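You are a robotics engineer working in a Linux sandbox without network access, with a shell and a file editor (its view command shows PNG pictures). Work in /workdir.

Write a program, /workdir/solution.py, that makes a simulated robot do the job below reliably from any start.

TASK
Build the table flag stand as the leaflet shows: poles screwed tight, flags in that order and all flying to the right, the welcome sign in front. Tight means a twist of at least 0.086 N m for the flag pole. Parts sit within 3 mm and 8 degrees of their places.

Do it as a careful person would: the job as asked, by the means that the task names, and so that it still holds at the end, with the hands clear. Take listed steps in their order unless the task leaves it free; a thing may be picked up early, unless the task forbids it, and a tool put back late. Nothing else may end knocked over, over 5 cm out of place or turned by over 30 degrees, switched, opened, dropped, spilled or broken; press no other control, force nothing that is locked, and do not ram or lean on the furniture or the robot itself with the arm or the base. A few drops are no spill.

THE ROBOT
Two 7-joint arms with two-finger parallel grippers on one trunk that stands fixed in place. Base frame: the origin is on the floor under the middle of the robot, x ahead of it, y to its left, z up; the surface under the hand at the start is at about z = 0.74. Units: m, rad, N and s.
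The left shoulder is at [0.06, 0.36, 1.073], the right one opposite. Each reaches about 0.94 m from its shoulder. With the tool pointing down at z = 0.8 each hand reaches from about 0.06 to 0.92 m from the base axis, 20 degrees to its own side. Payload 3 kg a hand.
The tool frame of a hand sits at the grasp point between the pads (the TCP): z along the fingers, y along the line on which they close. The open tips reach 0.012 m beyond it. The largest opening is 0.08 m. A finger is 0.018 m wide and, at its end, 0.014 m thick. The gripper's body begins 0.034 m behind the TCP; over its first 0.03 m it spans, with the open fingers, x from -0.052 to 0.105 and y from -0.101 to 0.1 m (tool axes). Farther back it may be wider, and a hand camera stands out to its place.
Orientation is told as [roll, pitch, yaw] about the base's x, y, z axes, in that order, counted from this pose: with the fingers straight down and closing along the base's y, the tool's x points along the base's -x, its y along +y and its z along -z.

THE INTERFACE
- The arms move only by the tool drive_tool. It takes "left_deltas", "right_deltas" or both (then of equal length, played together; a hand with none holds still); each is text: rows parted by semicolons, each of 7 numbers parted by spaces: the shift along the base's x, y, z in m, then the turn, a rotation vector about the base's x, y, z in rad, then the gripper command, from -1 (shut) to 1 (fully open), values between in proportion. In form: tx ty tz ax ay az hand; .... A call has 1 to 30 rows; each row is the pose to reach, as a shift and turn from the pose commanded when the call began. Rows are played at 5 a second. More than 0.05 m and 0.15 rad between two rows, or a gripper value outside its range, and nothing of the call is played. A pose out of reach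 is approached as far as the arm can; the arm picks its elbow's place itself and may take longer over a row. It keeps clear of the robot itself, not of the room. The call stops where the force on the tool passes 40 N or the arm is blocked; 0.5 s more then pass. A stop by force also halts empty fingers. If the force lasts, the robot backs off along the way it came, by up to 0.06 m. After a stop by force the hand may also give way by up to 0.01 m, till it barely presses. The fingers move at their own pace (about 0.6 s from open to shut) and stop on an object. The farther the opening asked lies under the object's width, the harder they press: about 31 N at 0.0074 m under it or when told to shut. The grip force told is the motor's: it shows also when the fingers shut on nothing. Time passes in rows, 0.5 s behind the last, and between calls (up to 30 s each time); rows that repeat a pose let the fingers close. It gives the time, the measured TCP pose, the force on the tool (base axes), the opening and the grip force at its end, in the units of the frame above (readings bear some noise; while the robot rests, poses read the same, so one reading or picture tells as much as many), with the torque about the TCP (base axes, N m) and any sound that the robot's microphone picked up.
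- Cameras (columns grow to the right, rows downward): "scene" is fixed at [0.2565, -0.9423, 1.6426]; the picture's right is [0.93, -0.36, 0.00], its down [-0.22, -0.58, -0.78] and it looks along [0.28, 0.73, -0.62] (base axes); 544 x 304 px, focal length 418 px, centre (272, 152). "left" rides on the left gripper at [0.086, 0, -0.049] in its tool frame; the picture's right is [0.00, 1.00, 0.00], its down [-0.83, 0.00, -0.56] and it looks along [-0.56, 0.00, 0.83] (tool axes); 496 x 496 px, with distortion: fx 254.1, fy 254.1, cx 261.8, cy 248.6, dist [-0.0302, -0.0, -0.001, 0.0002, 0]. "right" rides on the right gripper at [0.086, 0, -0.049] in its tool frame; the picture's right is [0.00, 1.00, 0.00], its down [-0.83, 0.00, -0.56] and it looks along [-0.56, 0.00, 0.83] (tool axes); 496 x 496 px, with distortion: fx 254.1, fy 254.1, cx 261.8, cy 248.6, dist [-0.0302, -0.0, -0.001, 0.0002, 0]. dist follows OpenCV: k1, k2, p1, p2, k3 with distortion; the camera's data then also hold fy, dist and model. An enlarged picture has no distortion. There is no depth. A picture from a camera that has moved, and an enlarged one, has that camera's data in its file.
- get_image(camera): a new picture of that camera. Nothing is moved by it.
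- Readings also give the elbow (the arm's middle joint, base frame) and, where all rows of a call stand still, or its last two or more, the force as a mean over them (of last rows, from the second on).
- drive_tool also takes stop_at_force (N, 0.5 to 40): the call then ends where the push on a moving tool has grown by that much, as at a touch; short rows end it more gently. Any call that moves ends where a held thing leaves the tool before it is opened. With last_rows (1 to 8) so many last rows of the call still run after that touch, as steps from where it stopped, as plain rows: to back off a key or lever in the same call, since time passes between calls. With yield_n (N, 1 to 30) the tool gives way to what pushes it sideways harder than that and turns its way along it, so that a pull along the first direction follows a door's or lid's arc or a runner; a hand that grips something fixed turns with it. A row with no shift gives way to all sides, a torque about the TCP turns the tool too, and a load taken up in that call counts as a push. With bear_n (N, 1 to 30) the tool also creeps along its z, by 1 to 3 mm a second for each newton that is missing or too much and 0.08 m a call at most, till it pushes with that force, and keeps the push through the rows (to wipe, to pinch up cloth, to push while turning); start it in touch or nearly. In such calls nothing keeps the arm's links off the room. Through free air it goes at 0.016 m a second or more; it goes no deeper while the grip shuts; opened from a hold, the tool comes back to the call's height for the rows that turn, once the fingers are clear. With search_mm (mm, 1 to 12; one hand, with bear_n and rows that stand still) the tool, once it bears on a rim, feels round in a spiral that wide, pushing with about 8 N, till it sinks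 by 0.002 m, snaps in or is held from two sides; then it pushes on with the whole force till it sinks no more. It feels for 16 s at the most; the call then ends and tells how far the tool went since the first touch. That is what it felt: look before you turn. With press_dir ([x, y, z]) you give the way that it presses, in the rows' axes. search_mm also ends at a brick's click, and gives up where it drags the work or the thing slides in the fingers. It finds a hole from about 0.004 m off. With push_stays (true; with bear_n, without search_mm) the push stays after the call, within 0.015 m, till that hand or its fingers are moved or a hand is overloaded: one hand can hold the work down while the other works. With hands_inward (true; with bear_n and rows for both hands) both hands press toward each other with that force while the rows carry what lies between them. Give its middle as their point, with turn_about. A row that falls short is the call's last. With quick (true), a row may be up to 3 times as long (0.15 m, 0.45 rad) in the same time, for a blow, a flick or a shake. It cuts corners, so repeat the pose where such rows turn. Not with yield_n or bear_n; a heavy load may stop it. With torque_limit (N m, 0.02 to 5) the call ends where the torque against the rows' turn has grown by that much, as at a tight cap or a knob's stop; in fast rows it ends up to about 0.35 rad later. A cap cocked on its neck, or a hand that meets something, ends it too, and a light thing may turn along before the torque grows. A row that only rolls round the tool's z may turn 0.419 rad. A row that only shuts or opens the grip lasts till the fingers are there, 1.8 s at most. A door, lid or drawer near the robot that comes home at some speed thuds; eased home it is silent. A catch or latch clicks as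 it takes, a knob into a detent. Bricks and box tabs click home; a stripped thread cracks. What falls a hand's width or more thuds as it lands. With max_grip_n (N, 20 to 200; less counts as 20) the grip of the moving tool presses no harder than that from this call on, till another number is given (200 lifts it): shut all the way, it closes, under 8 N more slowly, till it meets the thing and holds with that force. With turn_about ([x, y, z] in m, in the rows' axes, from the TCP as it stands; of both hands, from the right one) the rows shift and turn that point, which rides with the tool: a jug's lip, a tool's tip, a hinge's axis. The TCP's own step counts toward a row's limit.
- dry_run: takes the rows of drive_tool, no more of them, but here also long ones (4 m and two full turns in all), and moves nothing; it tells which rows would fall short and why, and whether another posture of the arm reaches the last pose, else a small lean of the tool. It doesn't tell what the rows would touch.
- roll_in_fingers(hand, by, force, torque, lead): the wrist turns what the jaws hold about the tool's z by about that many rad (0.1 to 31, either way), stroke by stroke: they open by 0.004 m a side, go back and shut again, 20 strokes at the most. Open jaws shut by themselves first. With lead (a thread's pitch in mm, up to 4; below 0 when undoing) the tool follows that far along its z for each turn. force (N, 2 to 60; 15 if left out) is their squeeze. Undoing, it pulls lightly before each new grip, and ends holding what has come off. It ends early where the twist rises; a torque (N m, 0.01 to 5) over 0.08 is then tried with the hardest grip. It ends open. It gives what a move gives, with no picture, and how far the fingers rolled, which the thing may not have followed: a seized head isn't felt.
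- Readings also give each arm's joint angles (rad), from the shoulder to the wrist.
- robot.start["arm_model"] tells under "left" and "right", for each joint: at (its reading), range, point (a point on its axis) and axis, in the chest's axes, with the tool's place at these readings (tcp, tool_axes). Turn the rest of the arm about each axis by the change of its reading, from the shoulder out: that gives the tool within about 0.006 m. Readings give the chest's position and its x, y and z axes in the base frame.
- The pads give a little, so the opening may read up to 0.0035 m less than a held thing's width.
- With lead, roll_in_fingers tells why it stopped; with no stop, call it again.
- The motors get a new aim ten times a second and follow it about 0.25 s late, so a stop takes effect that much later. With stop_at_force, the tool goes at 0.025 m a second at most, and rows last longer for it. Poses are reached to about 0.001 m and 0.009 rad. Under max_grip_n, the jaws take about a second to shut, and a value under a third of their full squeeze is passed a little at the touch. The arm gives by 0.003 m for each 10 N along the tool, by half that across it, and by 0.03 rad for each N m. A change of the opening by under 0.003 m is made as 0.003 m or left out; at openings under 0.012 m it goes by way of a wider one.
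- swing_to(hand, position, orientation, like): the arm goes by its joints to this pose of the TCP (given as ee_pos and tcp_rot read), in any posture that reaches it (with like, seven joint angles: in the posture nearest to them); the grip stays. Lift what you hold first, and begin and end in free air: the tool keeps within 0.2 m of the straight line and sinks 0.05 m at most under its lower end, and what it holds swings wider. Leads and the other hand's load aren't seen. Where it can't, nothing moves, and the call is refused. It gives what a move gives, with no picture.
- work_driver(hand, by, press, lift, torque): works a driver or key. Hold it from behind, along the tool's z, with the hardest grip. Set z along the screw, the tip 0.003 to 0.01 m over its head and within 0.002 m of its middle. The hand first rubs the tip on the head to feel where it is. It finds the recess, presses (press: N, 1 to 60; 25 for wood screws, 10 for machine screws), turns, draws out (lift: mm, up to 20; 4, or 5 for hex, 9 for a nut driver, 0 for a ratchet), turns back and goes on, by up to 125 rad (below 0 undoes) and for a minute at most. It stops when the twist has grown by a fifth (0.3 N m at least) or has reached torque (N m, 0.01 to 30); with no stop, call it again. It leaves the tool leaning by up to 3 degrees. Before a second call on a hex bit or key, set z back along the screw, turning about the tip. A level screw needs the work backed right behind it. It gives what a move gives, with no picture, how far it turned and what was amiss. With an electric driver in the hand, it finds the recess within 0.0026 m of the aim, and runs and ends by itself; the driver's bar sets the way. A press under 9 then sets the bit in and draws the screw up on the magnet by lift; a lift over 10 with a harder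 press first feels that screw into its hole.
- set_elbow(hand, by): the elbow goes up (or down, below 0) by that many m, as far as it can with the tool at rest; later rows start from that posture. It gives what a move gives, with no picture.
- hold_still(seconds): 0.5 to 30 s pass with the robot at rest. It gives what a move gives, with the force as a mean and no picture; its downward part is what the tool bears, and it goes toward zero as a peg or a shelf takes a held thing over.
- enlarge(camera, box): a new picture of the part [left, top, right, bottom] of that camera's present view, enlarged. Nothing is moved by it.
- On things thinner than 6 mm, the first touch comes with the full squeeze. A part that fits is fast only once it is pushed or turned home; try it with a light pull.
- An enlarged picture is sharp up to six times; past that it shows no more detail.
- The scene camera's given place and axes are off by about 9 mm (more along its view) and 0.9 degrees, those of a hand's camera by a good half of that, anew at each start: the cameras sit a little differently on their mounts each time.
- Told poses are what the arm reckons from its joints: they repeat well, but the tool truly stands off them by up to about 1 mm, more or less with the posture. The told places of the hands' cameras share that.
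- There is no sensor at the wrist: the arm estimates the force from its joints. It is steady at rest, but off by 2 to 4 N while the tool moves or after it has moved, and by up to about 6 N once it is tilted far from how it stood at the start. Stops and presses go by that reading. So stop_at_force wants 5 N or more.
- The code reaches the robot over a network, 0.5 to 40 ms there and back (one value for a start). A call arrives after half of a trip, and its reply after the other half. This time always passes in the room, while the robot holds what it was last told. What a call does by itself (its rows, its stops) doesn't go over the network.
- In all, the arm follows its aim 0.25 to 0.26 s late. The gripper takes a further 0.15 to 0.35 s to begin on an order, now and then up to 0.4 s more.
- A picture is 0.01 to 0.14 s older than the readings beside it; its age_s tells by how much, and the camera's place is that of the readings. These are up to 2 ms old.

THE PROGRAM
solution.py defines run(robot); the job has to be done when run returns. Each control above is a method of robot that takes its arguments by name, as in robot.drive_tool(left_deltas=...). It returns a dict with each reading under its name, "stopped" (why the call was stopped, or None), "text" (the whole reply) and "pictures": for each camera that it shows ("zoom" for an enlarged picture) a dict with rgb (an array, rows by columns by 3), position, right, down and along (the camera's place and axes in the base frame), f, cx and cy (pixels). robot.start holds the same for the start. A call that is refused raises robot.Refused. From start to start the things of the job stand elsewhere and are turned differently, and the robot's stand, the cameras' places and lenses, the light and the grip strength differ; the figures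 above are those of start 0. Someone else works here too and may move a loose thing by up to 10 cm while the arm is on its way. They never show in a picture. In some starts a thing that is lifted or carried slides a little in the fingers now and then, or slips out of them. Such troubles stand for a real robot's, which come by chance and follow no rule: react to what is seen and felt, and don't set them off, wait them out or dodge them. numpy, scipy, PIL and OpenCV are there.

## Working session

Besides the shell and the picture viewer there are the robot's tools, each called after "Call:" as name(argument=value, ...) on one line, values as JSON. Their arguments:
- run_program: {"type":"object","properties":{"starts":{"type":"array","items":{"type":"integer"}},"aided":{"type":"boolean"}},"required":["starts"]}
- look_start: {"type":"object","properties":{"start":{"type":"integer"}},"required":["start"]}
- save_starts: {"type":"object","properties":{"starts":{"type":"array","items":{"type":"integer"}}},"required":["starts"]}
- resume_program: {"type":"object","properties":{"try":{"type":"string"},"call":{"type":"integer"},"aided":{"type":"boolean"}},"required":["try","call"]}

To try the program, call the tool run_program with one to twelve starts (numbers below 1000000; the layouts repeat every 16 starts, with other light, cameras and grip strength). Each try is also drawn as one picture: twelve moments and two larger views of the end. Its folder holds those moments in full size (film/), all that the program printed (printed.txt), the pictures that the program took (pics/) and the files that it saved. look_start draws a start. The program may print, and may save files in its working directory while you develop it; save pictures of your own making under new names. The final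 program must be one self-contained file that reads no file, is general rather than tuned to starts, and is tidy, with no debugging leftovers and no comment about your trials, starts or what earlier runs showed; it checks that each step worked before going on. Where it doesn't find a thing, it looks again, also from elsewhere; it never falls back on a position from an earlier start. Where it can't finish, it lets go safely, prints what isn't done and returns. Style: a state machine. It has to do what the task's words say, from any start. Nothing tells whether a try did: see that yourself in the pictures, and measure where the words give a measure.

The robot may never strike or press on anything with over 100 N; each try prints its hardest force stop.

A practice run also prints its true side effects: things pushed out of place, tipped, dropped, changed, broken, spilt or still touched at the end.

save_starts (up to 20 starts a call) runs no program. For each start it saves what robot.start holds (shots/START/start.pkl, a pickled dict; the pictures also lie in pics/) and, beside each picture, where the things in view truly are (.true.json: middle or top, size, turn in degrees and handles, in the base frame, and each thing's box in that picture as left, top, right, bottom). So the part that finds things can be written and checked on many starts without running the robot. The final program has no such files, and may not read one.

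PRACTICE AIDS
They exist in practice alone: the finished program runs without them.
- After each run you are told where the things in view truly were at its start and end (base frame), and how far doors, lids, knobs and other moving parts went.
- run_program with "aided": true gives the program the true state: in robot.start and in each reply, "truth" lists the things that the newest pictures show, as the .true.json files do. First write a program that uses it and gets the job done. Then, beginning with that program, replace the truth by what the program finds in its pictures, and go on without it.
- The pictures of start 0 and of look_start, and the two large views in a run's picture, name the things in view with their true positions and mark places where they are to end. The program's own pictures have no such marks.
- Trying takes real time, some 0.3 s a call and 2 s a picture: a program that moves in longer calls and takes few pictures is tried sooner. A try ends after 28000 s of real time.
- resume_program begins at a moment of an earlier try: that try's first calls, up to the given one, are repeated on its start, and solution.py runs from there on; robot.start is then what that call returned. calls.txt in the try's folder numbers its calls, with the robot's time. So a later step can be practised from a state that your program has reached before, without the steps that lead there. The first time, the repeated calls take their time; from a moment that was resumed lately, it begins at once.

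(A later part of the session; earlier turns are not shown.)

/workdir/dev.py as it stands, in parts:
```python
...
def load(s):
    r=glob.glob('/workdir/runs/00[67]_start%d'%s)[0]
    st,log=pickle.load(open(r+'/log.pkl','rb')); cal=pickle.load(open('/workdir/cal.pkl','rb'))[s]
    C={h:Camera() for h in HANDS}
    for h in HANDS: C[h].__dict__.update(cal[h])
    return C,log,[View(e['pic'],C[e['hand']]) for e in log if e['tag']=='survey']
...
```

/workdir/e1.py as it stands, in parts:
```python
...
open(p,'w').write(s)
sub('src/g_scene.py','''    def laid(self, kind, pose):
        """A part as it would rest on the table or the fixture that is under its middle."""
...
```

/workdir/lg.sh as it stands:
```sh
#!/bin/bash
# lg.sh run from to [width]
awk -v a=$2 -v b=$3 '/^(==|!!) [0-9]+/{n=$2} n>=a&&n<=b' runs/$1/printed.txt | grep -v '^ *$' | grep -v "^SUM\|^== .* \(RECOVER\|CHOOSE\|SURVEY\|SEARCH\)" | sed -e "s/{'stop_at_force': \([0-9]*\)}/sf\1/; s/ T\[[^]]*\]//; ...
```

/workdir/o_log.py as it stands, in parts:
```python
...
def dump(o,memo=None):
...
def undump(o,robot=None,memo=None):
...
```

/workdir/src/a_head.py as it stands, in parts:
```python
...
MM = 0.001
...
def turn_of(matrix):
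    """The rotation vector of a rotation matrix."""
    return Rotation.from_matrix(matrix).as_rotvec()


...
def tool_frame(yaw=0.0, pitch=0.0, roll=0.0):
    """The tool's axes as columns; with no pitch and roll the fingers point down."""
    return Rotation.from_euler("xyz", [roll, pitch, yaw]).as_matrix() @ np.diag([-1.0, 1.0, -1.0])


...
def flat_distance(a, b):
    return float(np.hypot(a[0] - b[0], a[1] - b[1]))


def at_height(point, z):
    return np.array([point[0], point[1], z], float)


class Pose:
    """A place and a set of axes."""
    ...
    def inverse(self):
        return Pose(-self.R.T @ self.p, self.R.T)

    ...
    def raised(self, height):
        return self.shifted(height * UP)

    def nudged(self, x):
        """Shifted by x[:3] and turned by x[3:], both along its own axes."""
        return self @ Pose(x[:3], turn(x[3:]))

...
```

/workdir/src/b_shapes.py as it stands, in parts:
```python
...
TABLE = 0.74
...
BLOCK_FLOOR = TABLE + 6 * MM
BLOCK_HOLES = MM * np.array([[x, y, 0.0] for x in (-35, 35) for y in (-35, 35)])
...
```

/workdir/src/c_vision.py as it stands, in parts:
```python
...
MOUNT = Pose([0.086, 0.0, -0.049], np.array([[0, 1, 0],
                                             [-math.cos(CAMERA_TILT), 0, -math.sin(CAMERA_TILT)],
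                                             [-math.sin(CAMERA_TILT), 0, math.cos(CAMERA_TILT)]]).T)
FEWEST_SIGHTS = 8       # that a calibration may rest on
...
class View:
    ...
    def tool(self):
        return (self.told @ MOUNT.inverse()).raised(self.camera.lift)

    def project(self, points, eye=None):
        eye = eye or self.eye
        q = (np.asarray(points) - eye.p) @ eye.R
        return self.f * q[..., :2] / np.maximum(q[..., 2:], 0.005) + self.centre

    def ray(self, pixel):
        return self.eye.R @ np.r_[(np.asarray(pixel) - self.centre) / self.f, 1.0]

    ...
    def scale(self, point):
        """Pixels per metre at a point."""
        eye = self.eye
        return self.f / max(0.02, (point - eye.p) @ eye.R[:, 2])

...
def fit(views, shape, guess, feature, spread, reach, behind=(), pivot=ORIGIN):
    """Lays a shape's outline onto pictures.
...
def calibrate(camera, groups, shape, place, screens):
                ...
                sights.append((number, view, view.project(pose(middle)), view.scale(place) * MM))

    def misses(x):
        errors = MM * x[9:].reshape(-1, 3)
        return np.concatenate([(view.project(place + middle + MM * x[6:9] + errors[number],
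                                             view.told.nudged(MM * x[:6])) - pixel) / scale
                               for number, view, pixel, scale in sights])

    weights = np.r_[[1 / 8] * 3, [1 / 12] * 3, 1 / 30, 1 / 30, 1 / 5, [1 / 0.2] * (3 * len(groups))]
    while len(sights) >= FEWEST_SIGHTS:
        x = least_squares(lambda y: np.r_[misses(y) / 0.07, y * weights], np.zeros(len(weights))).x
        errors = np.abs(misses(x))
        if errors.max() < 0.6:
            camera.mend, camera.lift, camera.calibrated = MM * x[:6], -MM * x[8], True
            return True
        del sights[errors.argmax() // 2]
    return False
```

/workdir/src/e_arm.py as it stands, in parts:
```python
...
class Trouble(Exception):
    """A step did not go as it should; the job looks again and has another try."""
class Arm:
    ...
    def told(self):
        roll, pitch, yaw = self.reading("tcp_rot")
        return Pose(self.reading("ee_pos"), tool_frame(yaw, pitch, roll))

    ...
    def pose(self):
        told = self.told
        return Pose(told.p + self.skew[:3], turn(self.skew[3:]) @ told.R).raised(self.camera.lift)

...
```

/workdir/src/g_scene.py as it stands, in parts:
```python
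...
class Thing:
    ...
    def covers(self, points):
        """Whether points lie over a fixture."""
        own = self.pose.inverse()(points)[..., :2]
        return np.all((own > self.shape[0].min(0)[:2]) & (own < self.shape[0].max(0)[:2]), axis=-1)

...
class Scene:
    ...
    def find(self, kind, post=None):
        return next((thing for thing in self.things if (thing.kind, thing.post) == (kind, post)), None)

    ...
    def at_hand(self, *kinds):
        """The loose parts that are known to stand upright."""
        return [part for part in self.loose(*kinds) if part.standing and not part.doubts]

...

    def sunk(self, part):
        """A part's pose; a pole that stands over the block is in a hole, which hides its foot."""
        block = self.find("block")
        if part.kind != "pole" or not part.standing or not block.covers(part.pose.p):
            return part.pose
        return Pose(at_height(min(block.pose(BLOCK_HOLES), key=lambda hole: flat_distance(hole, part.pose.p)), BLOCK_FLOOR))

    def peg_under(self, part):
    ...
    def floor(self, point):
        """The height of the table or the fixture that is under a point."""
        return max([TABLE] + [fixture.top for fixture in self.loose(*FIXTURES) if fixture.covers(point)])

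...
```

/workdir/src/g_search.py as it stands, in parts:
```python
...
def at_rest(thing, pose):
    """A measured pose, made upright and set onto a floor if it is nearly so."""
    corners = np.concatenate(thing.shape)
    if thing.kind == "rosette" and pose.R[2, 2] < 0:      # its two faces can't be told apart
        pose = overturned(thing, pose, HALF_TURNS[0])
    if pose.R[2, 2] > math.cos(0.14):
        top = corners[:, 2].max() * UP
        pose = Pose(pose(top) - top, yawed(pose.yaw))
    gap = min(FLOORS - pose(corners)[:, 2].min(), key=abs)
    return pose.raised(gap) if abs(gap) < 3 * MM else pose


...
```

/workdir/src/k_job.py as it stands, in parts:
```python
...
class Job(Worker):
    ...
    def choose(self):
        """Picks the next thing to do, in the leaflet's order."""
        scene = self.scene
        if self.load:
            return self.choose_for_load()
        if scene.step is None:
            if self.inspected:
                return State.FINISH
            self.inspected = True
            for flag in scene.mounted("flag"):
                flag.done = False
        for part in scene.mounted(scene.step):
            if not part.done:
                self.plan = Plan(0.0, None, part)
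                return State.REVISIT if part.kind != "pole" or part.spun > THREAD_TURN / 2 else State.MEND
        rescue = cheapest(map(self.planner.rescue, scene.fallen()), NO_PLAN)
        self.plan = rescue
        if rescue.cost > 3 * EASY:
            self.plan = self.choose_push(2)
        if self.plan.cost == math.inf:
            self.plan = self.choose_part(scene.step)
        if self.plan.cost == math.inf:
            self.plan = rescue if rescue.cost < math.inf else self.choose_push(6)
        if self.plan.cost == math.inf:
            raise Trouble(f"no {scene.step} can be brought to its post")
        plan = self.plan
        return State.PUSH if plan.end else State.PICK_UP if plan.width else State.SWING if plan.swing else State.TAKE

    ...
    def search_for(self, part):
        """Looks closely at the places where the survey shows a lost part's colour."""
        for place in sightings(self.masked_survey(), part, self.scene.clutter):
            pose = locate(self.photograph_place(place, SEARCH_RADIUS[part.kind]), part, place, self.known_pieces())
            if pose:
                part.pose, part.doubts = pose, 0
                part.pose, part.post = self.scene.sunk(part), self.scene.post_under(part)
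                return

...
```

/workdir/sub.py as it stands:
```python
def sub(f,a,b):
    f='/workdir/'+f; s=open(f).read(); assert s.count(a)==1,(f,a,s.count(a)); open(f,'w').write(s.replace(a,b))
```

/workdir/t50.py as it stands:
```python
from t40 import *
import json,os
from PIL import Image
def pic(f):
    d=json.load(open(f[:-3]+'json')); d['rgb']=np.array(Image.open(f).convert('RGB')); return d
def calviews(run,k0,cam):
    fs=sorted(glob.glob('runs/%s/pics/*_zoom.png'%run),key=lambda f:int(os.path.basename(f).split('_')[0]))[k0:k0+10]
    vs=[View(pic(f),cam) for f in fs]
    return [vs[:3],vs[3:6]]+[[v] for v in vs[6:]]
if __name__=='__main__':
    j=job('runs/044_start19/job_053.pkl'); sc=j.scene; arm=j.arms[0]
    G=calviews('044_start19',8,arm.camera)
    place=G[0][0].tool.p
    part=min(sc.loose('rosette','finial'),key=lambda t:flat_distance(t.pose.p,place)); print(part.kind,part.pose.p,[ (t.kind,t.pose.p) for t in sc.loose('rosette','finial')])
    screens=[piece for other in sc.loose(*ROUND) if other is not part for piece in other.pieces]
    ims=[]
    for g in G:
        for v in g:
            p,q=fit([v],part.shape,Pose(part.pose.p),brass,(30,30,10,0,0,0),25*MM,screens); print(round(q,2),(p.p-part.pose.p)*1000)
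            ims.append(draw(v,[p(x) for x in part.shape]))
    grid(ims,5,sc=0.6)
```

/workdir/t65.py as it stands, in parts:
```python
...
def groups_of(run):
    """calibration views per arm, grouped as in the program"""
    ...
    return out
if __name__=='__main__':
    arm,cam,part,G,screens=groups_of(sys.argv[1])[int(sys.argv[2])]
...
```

View /workdir/v/a.png

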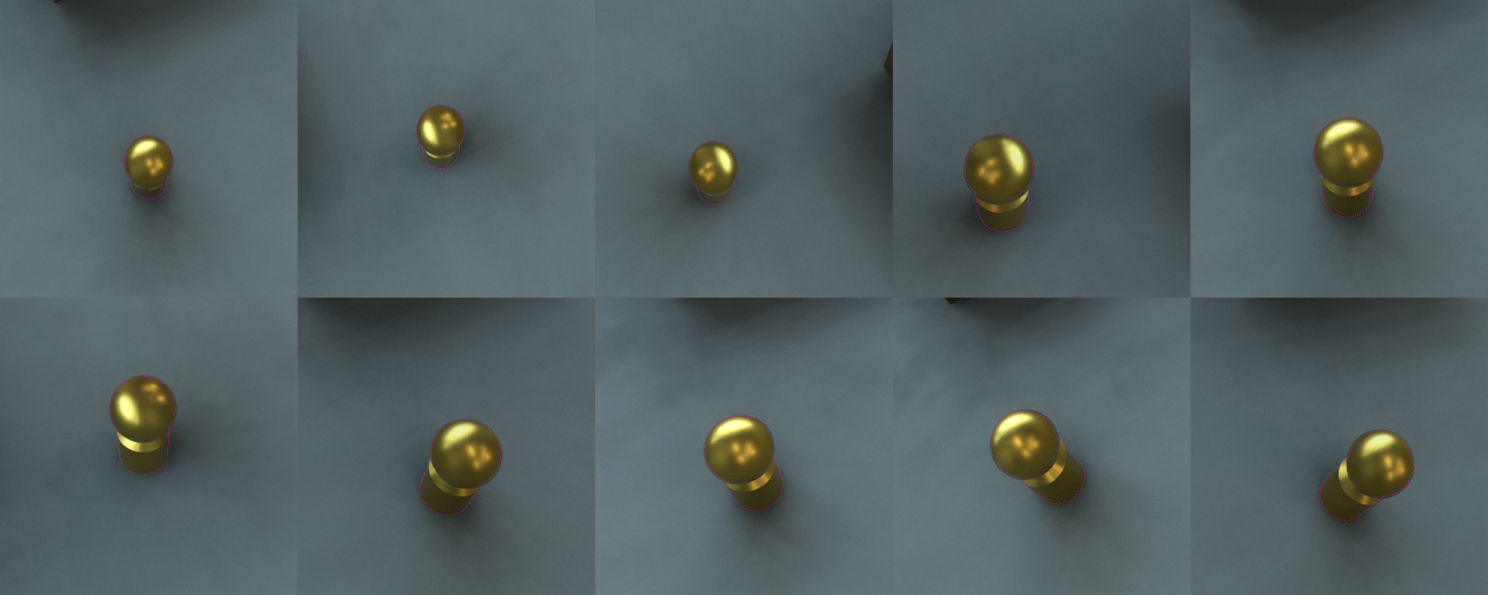

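```bash
cd /workdir && cat > t66.py <<'E'
from t65 import *
def sights_of(G,part,screens):
    middle=np.concatenate(part.shape).mean(0); S=[]
    for n,g in enumerate(G):
        for v in g:
            p,q=fit([v],part.shape,Pose(part.pose.p),brass,(30,30,10,0,0,0),25*MM,screens)
            if q>0.5: S.append((n,v,v.project(p(middle)),v.scale(part.pose.p)*MM))
    return S,middle,part.pose.p,len(G)
def solve(S,middle,place,ng,sz=5,se=0.2):
    def misses(x):
        e=MM*x[9:].reshape(-1,3)
        return np.concatenate([(v.project(place+middle+MM*x[6:9]+e[n],v.told.nudged(MM*x[:6]))-px)/sc for n,v,px,sc in S])
    w=np.r_[[1/8]*3,[1/12]*3,1/30,1/30,1/sz,[1/se]*(3*ng)]
    r=least_squares(lambda y:np.r_[misses(y)/0.07,y*w],np.zeros(len(w))); return r.x,misses(r.x),r.cost
if __name__=='__main__':
    if not os.path.exists('v/sights.pkl'):
        D={}
        for run in sorted(glob.glob('runs/04[45]_*')):
            run=run[5:]
            try:
                for arm,cam,part,G,screens in groups_of(run):
                    S=sights_of(G,part,screens)
                    for s in S[0]: s[1].rgb=s[1].rgb[:1,:1]
                    D[run,arm.name,part.kind]=S
            except Exception as e: print(run,repr(e))
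        pickle.dump(dump(D),open('v/sights.pkl','wb'))
    D=undump(pickle.load(open('v/sights.pkl','rb')))
    for k,S in D.items():
        a=solve(*S); b=solve(*S,sz=1)
        print(k[0][4:],k[1][0],k[2][:3],len(S[0]),'| z %.1f max %.2f cost %.0f'%(-a[0][8],abs(a[1]).max(),a[2]),'| z %.1f max %.2f cost %.0f'%(-b[0][8],abs(b[1]).max(),b[2]))
    S=D['045_start43','right','finial']
    for sz in (5,1,0.3):
        x,m,c=solve(*S,sz=sz); print(x[:9],x[9:],m,c,sep='\n')
    for n,v,px,sc in S[0]: print(n,v.tool.p*1000,turn_of(v.tool.R@tool_frame().T))
E
python t66.py
```

```text
start16 l fin 10 | z 0.4 max 0.10 cost 6 | z 0.3 max 0.10 cost 7
start16 r fin 10 | z 0.0 max 0.15 cost 12 | z 0.0 max 0.15 cost 12
start17 l fin 10 | z 0.5 max 0.10 cost 6 | z 0.4 max 0.10 cost 6
start17 r fin 10 | z 0.8 max 0.17 cost 15 | z 0.7 max 0.17 cost 15
start18 l fin 10 | z -0.2 max 0.16 cost 11 | z -0.1 max 0.16 cost 11
start18 r fin 10 | z 0.1 max 0.09 cost 4 | z 0.1 max 0.09 cost 4
start19 l ros 10 | z -0.0 max 0.09 cost 4 | z -0.0 max 0.09 cost 4
start19 r ros 1 | z 0.0 max 0.00 cost 0 | z 0.0 max 0.00 cost 0
start20 l ros 10 | z -0.0 max 0.12 cost 8 | z -0.0 max 0.12 cost 8
start20 r fin 10 | z 0.5 max 0.08 cost 7 | z 0.4 max 0.08 cost 7
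start21 l fin 10 | z 0.1 max 0.16 cost 9 | z 0.1 max 0.16 cost 9
start21 r fin 10 | z 0.3 max 0.06 cost 4 | z 0.3 max 0.06 cost 4
start22 l fin 10 | z -0.6 max 0.21 cost 13 | z -0.5 max 0.21 cost 13
start22 r fin 10 | z -0.2 max 0.20 cost 17 | z -0.1 max 0.20 cost 17
start23 l fin 10 | z -0.6 max 0.34 cost 32 | z -0.5 max 0.34 cost 32
start23 r fin 10 | z 0.6 max 0.07 cost 4 | z 0.5 max 0.07 cost 4
start24 l fin 10 | z -0.5 max 0.09 cost 4 | z -0.4 max 0.09 cost 4
start24 r fin 10 | z 0.3 max 0.15 cost 5 | z 0.3 max 0.15 cost 5
start26 l ros 10 | z -0.6 max 0.05 cost 4 | z -0.5 max 0.05 cost 4
start26 r fin 10 | z 0.0 max 0.14 cost 8 | z 0.0 max 0.14 cost 8
start28 l fin 10 | z 1.1 max 0.20 cost 23 | z 1.0 max 0.20 cost 24
start28 r fin 10 | z 0.7 max 0.17 cost 8 | z 0.6 max 0.17 cost 9
start30 l fin 10 | z 0.0 max 0.13 cost 10 | z 0.0 max 0.13 cost 10
start30 r fin 10 | z 0.3 max 0.20 cost 14 | z 0.3 max 0.20 cost 14
start32 l fin 10 | z 1.2 max 0.28 cost 22 | z 1.0 max 0.28 cost 23
start32 r fin 10 | z -0.1 max 0.15 cost 7 | z -0.1 max 0.15 cost 7
start33 l fin 10 | z -0.5 max 0.06 cost 4 | z -0.4 max 0.06 cost 4
start33 r fin 10 | z -0.2 max 0.21 cost 21 | z -0.1 max 0.21 cost 21
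start35 l ros 10 | z -1.7 max 0.14 cost 16 | z -1.5 max 0.14 cost 17
start35 r fin 10 | z 0.3 max 0.18 cost 13 | z 0.2 max 0.18 cost 13
start37 l fin 10 | z -0.2 max 0.18 cost 12 | z -0.1 max 0.18 cost 12
start37 r fin 10 | z 0.2 max 0.10 cost 5 | z 0.2 max 0.10 cost 5
start39 l fin 10 | z -0.2 max 0.14 cost 7 | z -0.2 max 0.14 cost 7
start39 r fin 10 | z -0.1 max 0.23 cost 25 | z -0.1 max 0.23 cost 25
start41 l fin 10 | z 0.8 max 0.13 cost 12 | z 0.7 max 0.13 cost 12
start41 r fin 10 | z 0.2 max 0.07 cost 2 | z 0.2 max 0.07 cost 2
start42 l ros 10 | z -0.1 max 0.14 cost 8 | z -0.0 max 0.14 cost 8
start42 r fin 10 | z 0.1 max 0.08 cost 4 | z 0.1 max 0.08 cost 4
start43 l fin 10 | z -0.4 max 0.09 cost 6 | z -0.4 max 0.09 cost 6
start43 r fin 10 | z -5.6 max 0.21 cost 126 | z -4.9 max 0.20 cost 139
start44 l fin 10 | z -0.1 max 0.21 cost 12 | z -0.1 max 0.21 cost 12
start44 r fin 10 | z 0.3 max 0.10 cost 6 | z 0.2 max 0.10 cost 6
start45 l fin 10 | z -0.2 max 0.15 cost 8 | z -0.2 max 0.15 cost 8
start45 r fin 10 | z -0.0 max 0.19 cost 11 | z -0.0 max 0.19 cost 11
start46 l fin 10 | z -0.3 max 0.07 cost 6 | z -0.3 max 0.07 cost 6
start46 r fin 10 | z 0.2 max 0.19 cost 12 | z 0.2 max 0.19 cost 12
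start47 l fin 10 | z -0.1 max 0.18 cost 10 | z -0.1 max 0.18 cost 10
start47 r fin 10 | z 0.5 max 0.19 cost 13 | z 0.4 max 0.19 cost 13
[-6.61  6.85 -6.01  1.67  1.89 -6.91  5.97 -7.24  5.58]
[-1.81  0.49 -0.04 -0.17  0.07 -0.1  -0.29  0.36 -0.04 -0.15  0.14  0.09  1.47  0.01 -0.29  0.95 -1.07  0.38]
[ 0.05  0.07 -0.05  0.09 -0.02 -0.16  0.05 -0.01 -0.14  0.21 -0.13 -0.17 -0.05 -0.02 -0.02 -0.01  0.15 -0.07  0.15  0.06]
126.13183805018176
[-6.6   6.48 -5.21  2.01  1.89 -6.92  5.96 -7.24  4.86]
[-1.81  0.48 -0.04 -0.16  0.08 -0.1  -0.33  0.39 -0.04 -0.11  0.13  0.08  1.27  0.1  -0.19  1.14 -1.17  0.49]
[ 0.05  0.07 -0.05  0.09 -0.02 -0.15  0.05 -0.01 -0.14  0.2  -0.13 -0.17 -0.05 -0.02 -0.02 -0.01  0.12 -0.07  0.18  0.06]
139.14756079349917
[-6.57  5.08 -2.1   3.34  1.86 -6.98  5.92 -7.23  2.07]
[-1.8   0.48 -0.04 -0.14  0.1  -0.09 -0.47  0.51 -0.07  0.07  0.09  0.05  0.47  0.42  0.2   1.87 -1.6   0.88]
[ 0.05  0.07 -0.05  0.09 -0.02 -0.15  0.05 -0.   -0.14  0.19 -0.12 -0.16 -0.07 -0.02  0.   -0.01  0.02 -0.07  0.29  0.07]
190.00435704189292
0 [ 517.76 -195.4  1019.94] [0.   0.   1.13]
0 [ 517.59 -195.15 1019.88] [-0.01  0.   -0.37]
0 [ 517.19 -194.86 1020.08] [0.01 0.   2.63]
1 [ 517.37 -194.99  860.2 ] [-0.01  0.    2.64]
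1 [ 517.54 -195.14  860.03] [ 0.   -0.    1.13]
1 [ 517.63 -194.86  860.02] [-0.   -0.   -0.37]
2 [ 472.24 -173.34  875.18] [-0.    0.    1.13]
3 [ 562.92 -216.71  874.41] [0.   0.   1.13]
4 [ 564.9  -216.73  864.57] [0.36 0.22 1.12]
5 [ 469.78 -172.94  864.94] [-0.36 -0.23  1.11]
```

```bash
cd /workdir && cat > t67.py <<'E'
from t66 import *
D=undump(pickle.load(open('v/sights.pkl','rb')))
S,mid,place,ng=D['045_start43','right','finial']
for drop in [(0,),(1,),(2,),(3,),(4,),(5,),(4,5),(2,3),(0,4),(0,5)]:
    x,m,c=solve([s for s in S if s[0] not in drop],mid,place,ng,sz=1); print(drop,x[:9],'%.0f'%c,np.abs(m).max().round(2))
for k in range(10):
    x,m,c=solve(S[:k]+S[k+1:],mid,place,ng,sz=1); print(k,x[:9],'%.0f'%c)
fs=sorted(glob.glob('runs/045_start43/pics/*_zoom.json'),key=lambda f:int(os.path.basename(f).split('_')[0]))[18:28]
for f in fs: d=json.load(open(f)); print(f[-14:],{k:d[k] for k in d if k not in('position','right','down','along')})
E
python t67.py; sed -n 52,79p runs/045_start43/calls.txt | tr '\n' ';'
```

```text
(0,) [-5.    7.22 -5.38  5.78 -7.63 -8.05  6.56 -7.48  4.96] 78 0.18
(1,) [ -0.74   5.36  -5.92  -2.05 -16.05 -10.69   4.12  -6.87   5.02] 64 0.1
(2,) [ -7.07   6.9   -1.75   6.96   6.06 -13.69   6.11  -7.24   4.48] 128 0.18
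(3,) [-6.49  6.41 -6.21  0.74  0.9  -5.37  6.03 -7.35  4.96] 138 0.2
(4,) [-6.66  8.48 -7.99  2.25  2.05 -6.82  5.48 -7.13  8.24] 90 0.2
(5,) [-6.81  3.58 -1.68  1.07  2.71 -7.37  5.38 -6.89 -0.04] 45 0.2
(4, 5) [-6.7   3.75 -1.69  1.53  2.04 -6.49  5.31 -6.98  0.04] 40 0.19
(2, 3) [ -6.73   8.17  22.26  39.75  11.24 -25.72   5.49  -6.23   1.98] 106 0.16
(0, 4) [-5.58  8.87 -7.38  7.09 -4.37 -7.38  6.05 -7.37  7.42] 53 0.18
(0, 5) [-5.4   7.26 -1.9  19.66 -5.37 -8.08  5.86 -7.11  0.73] 10 0.15
0 [-6.58  6.53 -5.18  2.25  1.75 -6.97  5.96 -7.23  4.86] 138
1 [-6.62  6.63 -5.2   2.93  1.95 -6.82  5.96 -7.28  4.86] 135
2 [-6.54  6.26 -5.21  0.64  1.46 -6.9   6.02 -7.23  4.87] 129
3 [-6.78  6.44 -5.25  1.82  2.4  -6.73  6.   -7.29  4.86] 138
4 [-6.48  6.31 -5.39  1.28  1.41 -6.75  5.94 -7.27  4.89] 127
5 [-6.09  6.61 -5.45  2.06  0.31 -7.22  5.8  -7.17  4.93] 124
6 [ -7.07   6.9   -1.75   6.96   6.06 -13.69   6.11  -7.24   4.48] 128
7 [-6.49  6.41 -6.21  0.74  0.9  -5.37  6.03 -7.35  4.96] 138
8 [-6.66  8.48 -7.99  2.25  2.05 -6.82  5.48 -7.13  8.24] 90
9 [-6.81  3.58 -1.68  1.07  2.71 -7.37  5.38 -6.89 -0.04] 45
/071_zoom.json {'f': 1485.0, 'cx': 252.7, 'cy': 756.9, 'age_s': 0.041}
/074_zoom.json {'f': 1485.0, 'cx': 241.0, 'cy': 756.9, 'age_s': 0.025}
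/078_zoom.json {'f': 1483.4, 'cx': 252.9, 'cy': 774.0, 'age_s': 0.019}
/080_zoom.json {'f': 1174.2, 'cx': 249.3, 'cy': 364.5, 'age_s': 0.036}
/083_zoom.json {'f': 1174.2, 'cx': 244.8, 'cy': 369.0, 'age_s': 0.03}
/085_zoom.json {'f': 1174.2, 'cx': 244.8, 'cy': 364.3, 'age_s': 0.024}
/088_zoom.json {'f': 1245.7, 'cx': 573.2, 'cy': 418.9, 'age_s': 0.021}
/090_zoom.json {'f': 1235.7, 'cx': -74.1, 'cy': 414.8, 'age_s': 0.037}
/092_zoom.json {'f': 1243.5, 'cx': 222.4, 'cy': 430.3, 'age_s': 0.042}
/095_zoom.json {'f': 1254.7, 'cx': 271.8, 'cy': 421.9, 'age_s': 0.048}
52 75.3 s drive_tool;53 75.3 s enlarge;54 79.1 s drive_tool;55 81.2 s swing_to;56 82.1 s drive_tool;57 84.4 s swing_to;58 86.0 s drive_tool;59 86.0 s enlarge;60 89.3 s drive_tool;61 89.4 s enlarge;62 94.3 s drive_tool;63 95.7 s drive_tool;64 95.7 s enlarge;65 98.8 s drive_tool;66 98.9 s enlarge;67 102.2 s drive_tool;68 102.2 s enlarge;69 105.6 s drive_tool;70 105.6 s enlarge;71 109.0 s drive_tool;72 109.0 s enlarge;73 111.4 s drive_tool;74 111.4 s enlarge;75 113.1 s drive_tool;76 113.2 s enlarge;77 115.5 s drive_tool;78 115.5 s enlarge;79 128.3 s drive_tool;
```

```bash
cd /workdir && cat > t67.py <<'E'
from t66 import *
D=undump(pickle.load(open('v/sights.pkl','rb')))
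def solve2(S,middle,place,ng,sz=0.6,se=0.2):
    def misses(x):
        e=MM*x[9:].reshape(-1,3)
        return np.concatenate([(v.project(place+middle+MM*x[6:9]+e[n],v.told.nudged(MM*x[:6]))-px)/sc for n,v,px,sc in S])
    w=np.r_[[1/8]*3,[1/12]*3,1/30,1/30,1/sz,[1/se]*(3*ng)]
    f=lambda y:np.r_[misses(y)/0.07,y*w]
    r=least_squares(f,np.zeros(len(w)))
    x=r.x
    for _ in range(6):
        e=np.linalg.norm(x[9:].reshape(-1,3),axis=1); w[9:]=np.repeat(1/np.hypot(se,0.6*e),3)
        r=least_squares(f,x); x=r.x
    return x,misses(x),r.cost
def spot(x,p):
    """where a point on the level of p (tool frame) is seen, with this calibration against none"""
    cam=MOUNT.nudged(MM*x[:6]); ray=MOUNT.inverse()(p); ray=cam.R@ray
    return cam.p+ray*(p[2]+x[8]*-MM-cam.p[2])/ray[2]
for k,S in D.items():
    if len(S[0])<5: continue
    a=solve(*S); b=solve2(*S)
    print(k[0][9:],k[1][0],'z %.1f -> %.1f'%(-a[0][8],-b[0][8]),'max %.2f'%abs(b[1]).max(),'e %.1f'%np.abs(b[0][9:]).max(),*[((spot(b[0],p)-spot(a[0],p))[:2]*1000).round(1) for p in (np.array([0,0,0.06]),np.array([0,0,0.01]),np.array([0,0,0.19]))], b[0][:6] if '43' in k[0] else '')
E
python t67.py
```

```text
16 l z 0.4 -> 0.3 max 0.10 e 0.2 [-0. -0.] [-0. -0.] [-0. -0.] 
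16 r z 0.0 -> 0.0 max 0.15 e 0.1 [-0. -0.] [ 0. -0.] [-0. -0.] 
17 l z 0.5 -> 0.2 max 0.10 e 0.3 [-0. -0.] [-0. -0.] [-0. -0.] 
17 r z 0.8 -> 0.2 max 0.17 e 0.7 [-0.  0.] [-0.1  0. ] [-0. -0.] 
18 l z -0.2 -> -0.1 max 0.16 e 0.2 [-0. -0.] [ 0. -0.] [-0. -0.] 
18 r z 0.1 -> 0.0 max 0.09 e 0.2 [-0.  0.] [-0.  0.] [-0.  0.] 
19 l z -0.0 -> -0.0 max 0.09 e 0.1 [-0. -0.] [ 0. -0.] [-0. -0.] 
20 l z -0.0 -> -0.0 max 0.12 e 0.1 [0. 0.] [0. 0.] [0. 0.] 
20 r z 0.5 -> 0.3 max 0.07 e 0.4 [ 0. -0.] [-0.  0.] [0. 0.] 
21 l z 0.1 -> 0.1 max 0.16 e 0.2 [-0. -0.] [ 0. -0.] [-0. -0.] 
21 r z 0.3 -> 0.2 max 0.06 e 0.1 [0. 0.] [-0.  0.] [0. 0.] 
22 l z -0.6 -> -0.4 max 0.21 e 0.2 [0. 0.] [0. 0.] [-0. -0.] 
22 r z -0.2 -> -0.1 max 0.20 e 0.3 [ 0. -0.] [ 0. -0.] [ 0. -0.] 
23 l z -0.6 -> -0.4 max 0.34 e 0.3 [0. 0.] [0.1 0. ] [0. 0.] 
23 r z 0.6 -> 0.4 max 0.07 e 0.2 [-0. -0.] [-0. -0.] [-0. -0.] 
24 l z -0.5 -> -0.3 max 0.09 e 0.2 [0. 0.] [0. 0.] [-0.  0.] 
24 r z 0.3 -> 0.2 max 0.15 e 0.1 [0. 0.] [-0.  0.] [0. 0.] 
26 l z -0.6 -> -0.4 max 0.05 e 0.2 [-0. -0.] [-0. -0.] [-0. -0.] 
26 r z 0.0 -> 0.0 max 0.14 e 0.1 [-0.  0.] [-0.  0.] [-0. -0.] 
28 l z 1.1 -> 0.7 max 0.20 e 0.5 [-0.1 -0. ] [-0.1 -0. ] [-0. -0.] 
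28 r z 0.7 -> 0.5 max 0.17 e 0.2 [0. 0.] [-0.  0.] [0. 0.] 
30 l z 0.0 -> 0.0 max 0.12 e 0.2 [-0.  0.] [-0.  0.] [-0.  0.] 
30 r z 0.3 -> 0.2 max 0.20 e 0.2 [-0. -0.] [-0. -0.] [ 0. -0.] 
32 l z 1.2 -> 0.7 max 0.28 e 0.4 [-0. -0.] [-0. -0.] [ 0. -0.] 
32 r z -0.1 -> -0.1 max 0.15 e 0.2 [-0.  0.] [-0.  0.] [-0.  0.] 
33 l z -0.5 -> -0.2 max 0.05 e 0.3 [0. 0.] [0. 0.] [0. 0.] 
33 r z -0.2 -> -0.1 max 0.21 e 0.5 [ 0. -0.] [ 0. -0.] [ 0. -0.] 
35 l z -1.7 -> -0.6 max 0.14 e 0.7 [0.1 0. ] [0.1 0. ] [0. 0.] 
35 r z 0.3 -> 0.2 max 0.17 e 0.2 [-0.  0.] [-0.  0.] [-0.  0.] 
37 l z -0.2 -> -0.1 max 0.18 e 0.3 [ 0. -0.] [ 0. -0.] [ 0. -0.] 
37 r z 0.2 -> 0.2 max 0.10 e 0.1 [0. 0.] [-0.  0.] [ 0. -0.] 
39 l z -0.2 -> -0.1 max 0.14 e 0.2 [0. 0.] [0. 0.] [-0. -0.] 
39 r z -0.1 -> -0.1 max 0.23 e 0.3 [ 0. -0.] [-0. -0.] [ 0. -0.] 
41 l z 0.8 -> 0.4 max 0.14 e 0.3 [-0.  0.] [-0.1 -0. ] [-0.  0.] 
41 r z 0.2 -> 0.1 max 0.07 e 0.1 [-0. -0.] [-0. -0.] [ 0. -0.] 
42 l z -0.1 -> -0.0 max 0.14 e 0.2 [-0.  0.] [-0.  0.] [-0.  0.] 
42 r z 0.1 -> 0.1 max 0.08 e 0.1 [-0.  0.] [-0.  0.] [0. 0.] 
43 l z -0.4 -> -0.3 max 0.09 e 0.2 [0. 0.] [0. 0.] [-0.  0.] [ 0.16  1.83 -0.53  7.04 -1.69 -5.27]
43 r z -5.6 -> -0.2 max 0.19 e 2.9 [-0.1 -0.1] [-0.3 -0.1] [ 0.1 -0. ] [-6.73  4.02 -1.86  2.36  2.01 -6.06]
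44 l z -0.1 -> -0.1 max 0.20 e 0.2 [0. 0.] [0. 0.] [0. 0.] 
44 r z 0.3 -> 0.2 max 0.10 e 0.2 [0. 0.] [-0. -0.] [0. 0.] 
45 l z -0.2 -> -0.1 max 0.15 e 0.2 [0. 0.] [0. 0.] [ 0. -0.] 
45 r z -0.0 -> -0.0 max 0.18 e 0.2 [ 0. -0.] [ 0. -0.] [ 0. -0.] 
46 l z -0.3 -> -0.2 max 0.07 e 0.3 [-0. -0.] [-0. -0.] [-0.  0.] 
46 r z 0.2 -> 0.2 max 0.19 e 0.2 [0. 0.] [0. 0.] [ 0. -0.] 
47 l z -0.1 -> -0.0 max 0.18 e 0.1 [-0. -0.] [-0. -0.] [-0. -0.] 
47 r z 0.5 -> 0.2 max 0.18 e 0.4 [-0. -0.] [-0.1 -0. ] [-0. -0.] 
```

```bash
cd /workdir && python - <<'E'
from sub import sub
sub('src/c_vision.py','''    weights = np.r_[[1 / 8] * 3, [1 / 12] * 3, 1 / 30, 1 / 30, 1 / 5, [1 / 0.2] * (3 * len(groups))]
    while len(sights) >= FEWEST_SIGHTS:
        x = least_squares(lambda y: np.r_[misses(y) / 0.07, y * weights], np.zeros(len(weights))).x
        errors''','''    while len(sights) >= FEWEST_SIGHTS:
        x = np.zeros(9 + 3 * len(groups))
        for _ in range(7):      # a posture whose error turns out large counts for less
            postures = np.hypot(0.2, 0.6 * np.linalg.norm(x[9:].reshape(-1, 3), axis=1))
            spread = np.r_[[8] * 3, [12] * 3, 30, 30, 0.6, np.repeat(postures, 3)]
            x = least_squares(lambda y: np.r_[misses(y) / 0.07, y / spread], x).x
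        errors''')
sub('src/c_vision.py','''        if errors.max() < 0.6:
            camera.mend, camera.lift, camera.calibrated = MM * x[:6], -MM * x[8], True
            return True
''','''        if errors.max() < 0.6 and abs(x[8]) < 2:
            camera.mend, camera.lift, camera.calibrated = MM * x[:6], -MM * x[8], True
            return True
''')
sub('src/g_search.py','''    return pose.raised(gap) if abs(gap) < 3 * MM else pose
''','''    return pose.raised(gap) if abs(gap) < 3 * MM or pose(corners)[:, 2].min() < TABLE else pose
''')
sub('src/g_scene.py','''    def sunk(self, part):
        """A part's pose; a pole that stands over the block is in a hole, which hides its foot."""
        block = self.find("block")
        if part.kind != "pole" or not part.standing or not block.covers(part.pose.p):
            return part.pose
        return Pose(at_height(min(block.pose(BLOCK_HOLES), key=lambda hole: flat_distance(hole, part.pose.p)), BLOCK_FLOOR))
''','''    def grounded(self, part):
        """A part's pose, set onto the floor if it stands near one; a pole over the block is in a hole, which hides its foot."""
        block, place = self.find("block"), part.pose.p
        if part.kind == "pole" and part.standing and block.covers(place):
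            return Pose(at_height(min(block.pose(BLOCK_HOLES), key=lambda hole: flat_distance(hole, place)), BLOCK_FLOOR))
        gap = self.floor(place) - place[2]
        return part.pose.raised(gap) if part.standing and abs(gap) < 7 * MM else part.pose
''')
sub('src/k_job.py','self.scene.sunk(part)','self.scene.grounded(part)')
sub('src/k_job.py','''        if self.plan.cost == math.inf:
            raise Trouble(f"no {scene.step} can be brought to its post")
''','''        if self.plan.cost == math.inf:
            for part in scene.at_hand(scene.step):
                part.doubts = 1
            raise Trouble(f"no {scene.step} can be brought to its post")
''')
E
python t65.py 045_start43 1 | tail -1; python t65.py 044_start19 0 | tail -1; python t65.py 045_start35 0 | tail -1
for s in 37 39 44 45; do echo "=== $s"; grep -n "^!!" runs/045_start$s/printed.txt | cut -c1-200; done; ./lg.sh 045_start39 630 690 200 | grep -v text:
```

```text
True [-6.73  4.02 -1.86  2.36  2.01 -6.06] -0.23670417636967175
True [ -2.35  -0.84 -11.13  -4.46   4.11   3.39] -0.03299384178583736
True [ 3.06 -3.32 -9.08  2.29  4.29  0.84] -0.6039358548868565
=== 37
148:!! 395 FIT: the pole could not be spun (it turns too hard, or the strokes slip, at about 0.09 N m) ['drive_home', 'spin']
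333:!! 750 FIT: the sign does not find the slot ['slot_in']
=== 39
365:!! 655 FIT: a sign is not where it was expected ['slot_in', 'measure']
372:!! 662 FIT: a sign is not where it was expected ['slot_in', 'measure']
379:!! 675 PUT_DOWN: a sign is not where it was expected ['put_down', 'sight', 'measure']
=== 44
234:!! 470 PUT_DOWN: the part has slipped out of the right hand ['put_down', 'travel', 'follow', 'play', 'call']
329:!! 674 FIT: a sign is not where it was expected ['slot_in', 'measure']
348:!! 703 FIT: a sign is not where it was expected ['slot_in', 'measure']
368:!! 737 FIT: a sign is not where it was expected ['slot_in', 'measure']
388:!! 777 FIT: the sign does not find the slot ['slot_in']
408:!! 819 FIT: a sign is not where it was expected ['slot_in', 'measure']
428:!! 855 FIT: the sign does not find the slot ['slot_in']
434:!! 860 PUT_DOWN: the part has slipped out of the left hand ['put_down', 'travel', 'follow', 'play', 'call']
=== 45
293:!! 644 PUT_DOWN: a sign is not where it was expected ['put_down', 'sight', 'measure']
== 637 CHECK t1549 w2026
  fit_640_181 q0.98 d[-0.81 -1.12 -0.38] r[-20.  92.   0.]
check finial 0 -0.4 0.0
== 640 TAKE t1552 w2031 sign 4 right 2.9 [ 0.  0. 35.] tilt 0  
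  #648 drive r n6 sf9 p[693.1, -77.2, 780.7] F[-0.5, -1.3, -0.5] op13.6 g0  
== 650 FIT t1570 w2046
  fit_655_182 q0.87 d[ 0.65 -1.73 -0.02] r[-0.  0. -0.]
  fit_655_183 q0.46 d[-0.45 -4.86  0.2 ] r[-33.   1.   2.]
!! 655 FIT: a sign is not where it was expected ['slot_in', 'measure']
== 657 FIT t1586 w2064
  fit_662_184 q0.88 d[ 0.12 -0.19 -0.02] r[-0.  0.  0.]
  fit_662_185 q0.46 d[ 0.47 -4.83  0.18] r[-32.   1.   4.]
!! 662 FIT: a sign is not where it was expected ['slot_in', 'measure']
== 664 PUT_DOWN t1601 w2082
  #669 drive r n11 sf8 p[440.3, 0.2, 780.1] F[-0.5, -1.2, -0.7] op2.4 g32  
  #670 drive r n5 sf8 p[440.0, 0.2, 774.9] F[-0.7, -1.8, -0.8] op2.4 g32  
!! 675 PUT_DOWN: a sign is not where it was expected ['put_down', 'sight', 'measure']
```

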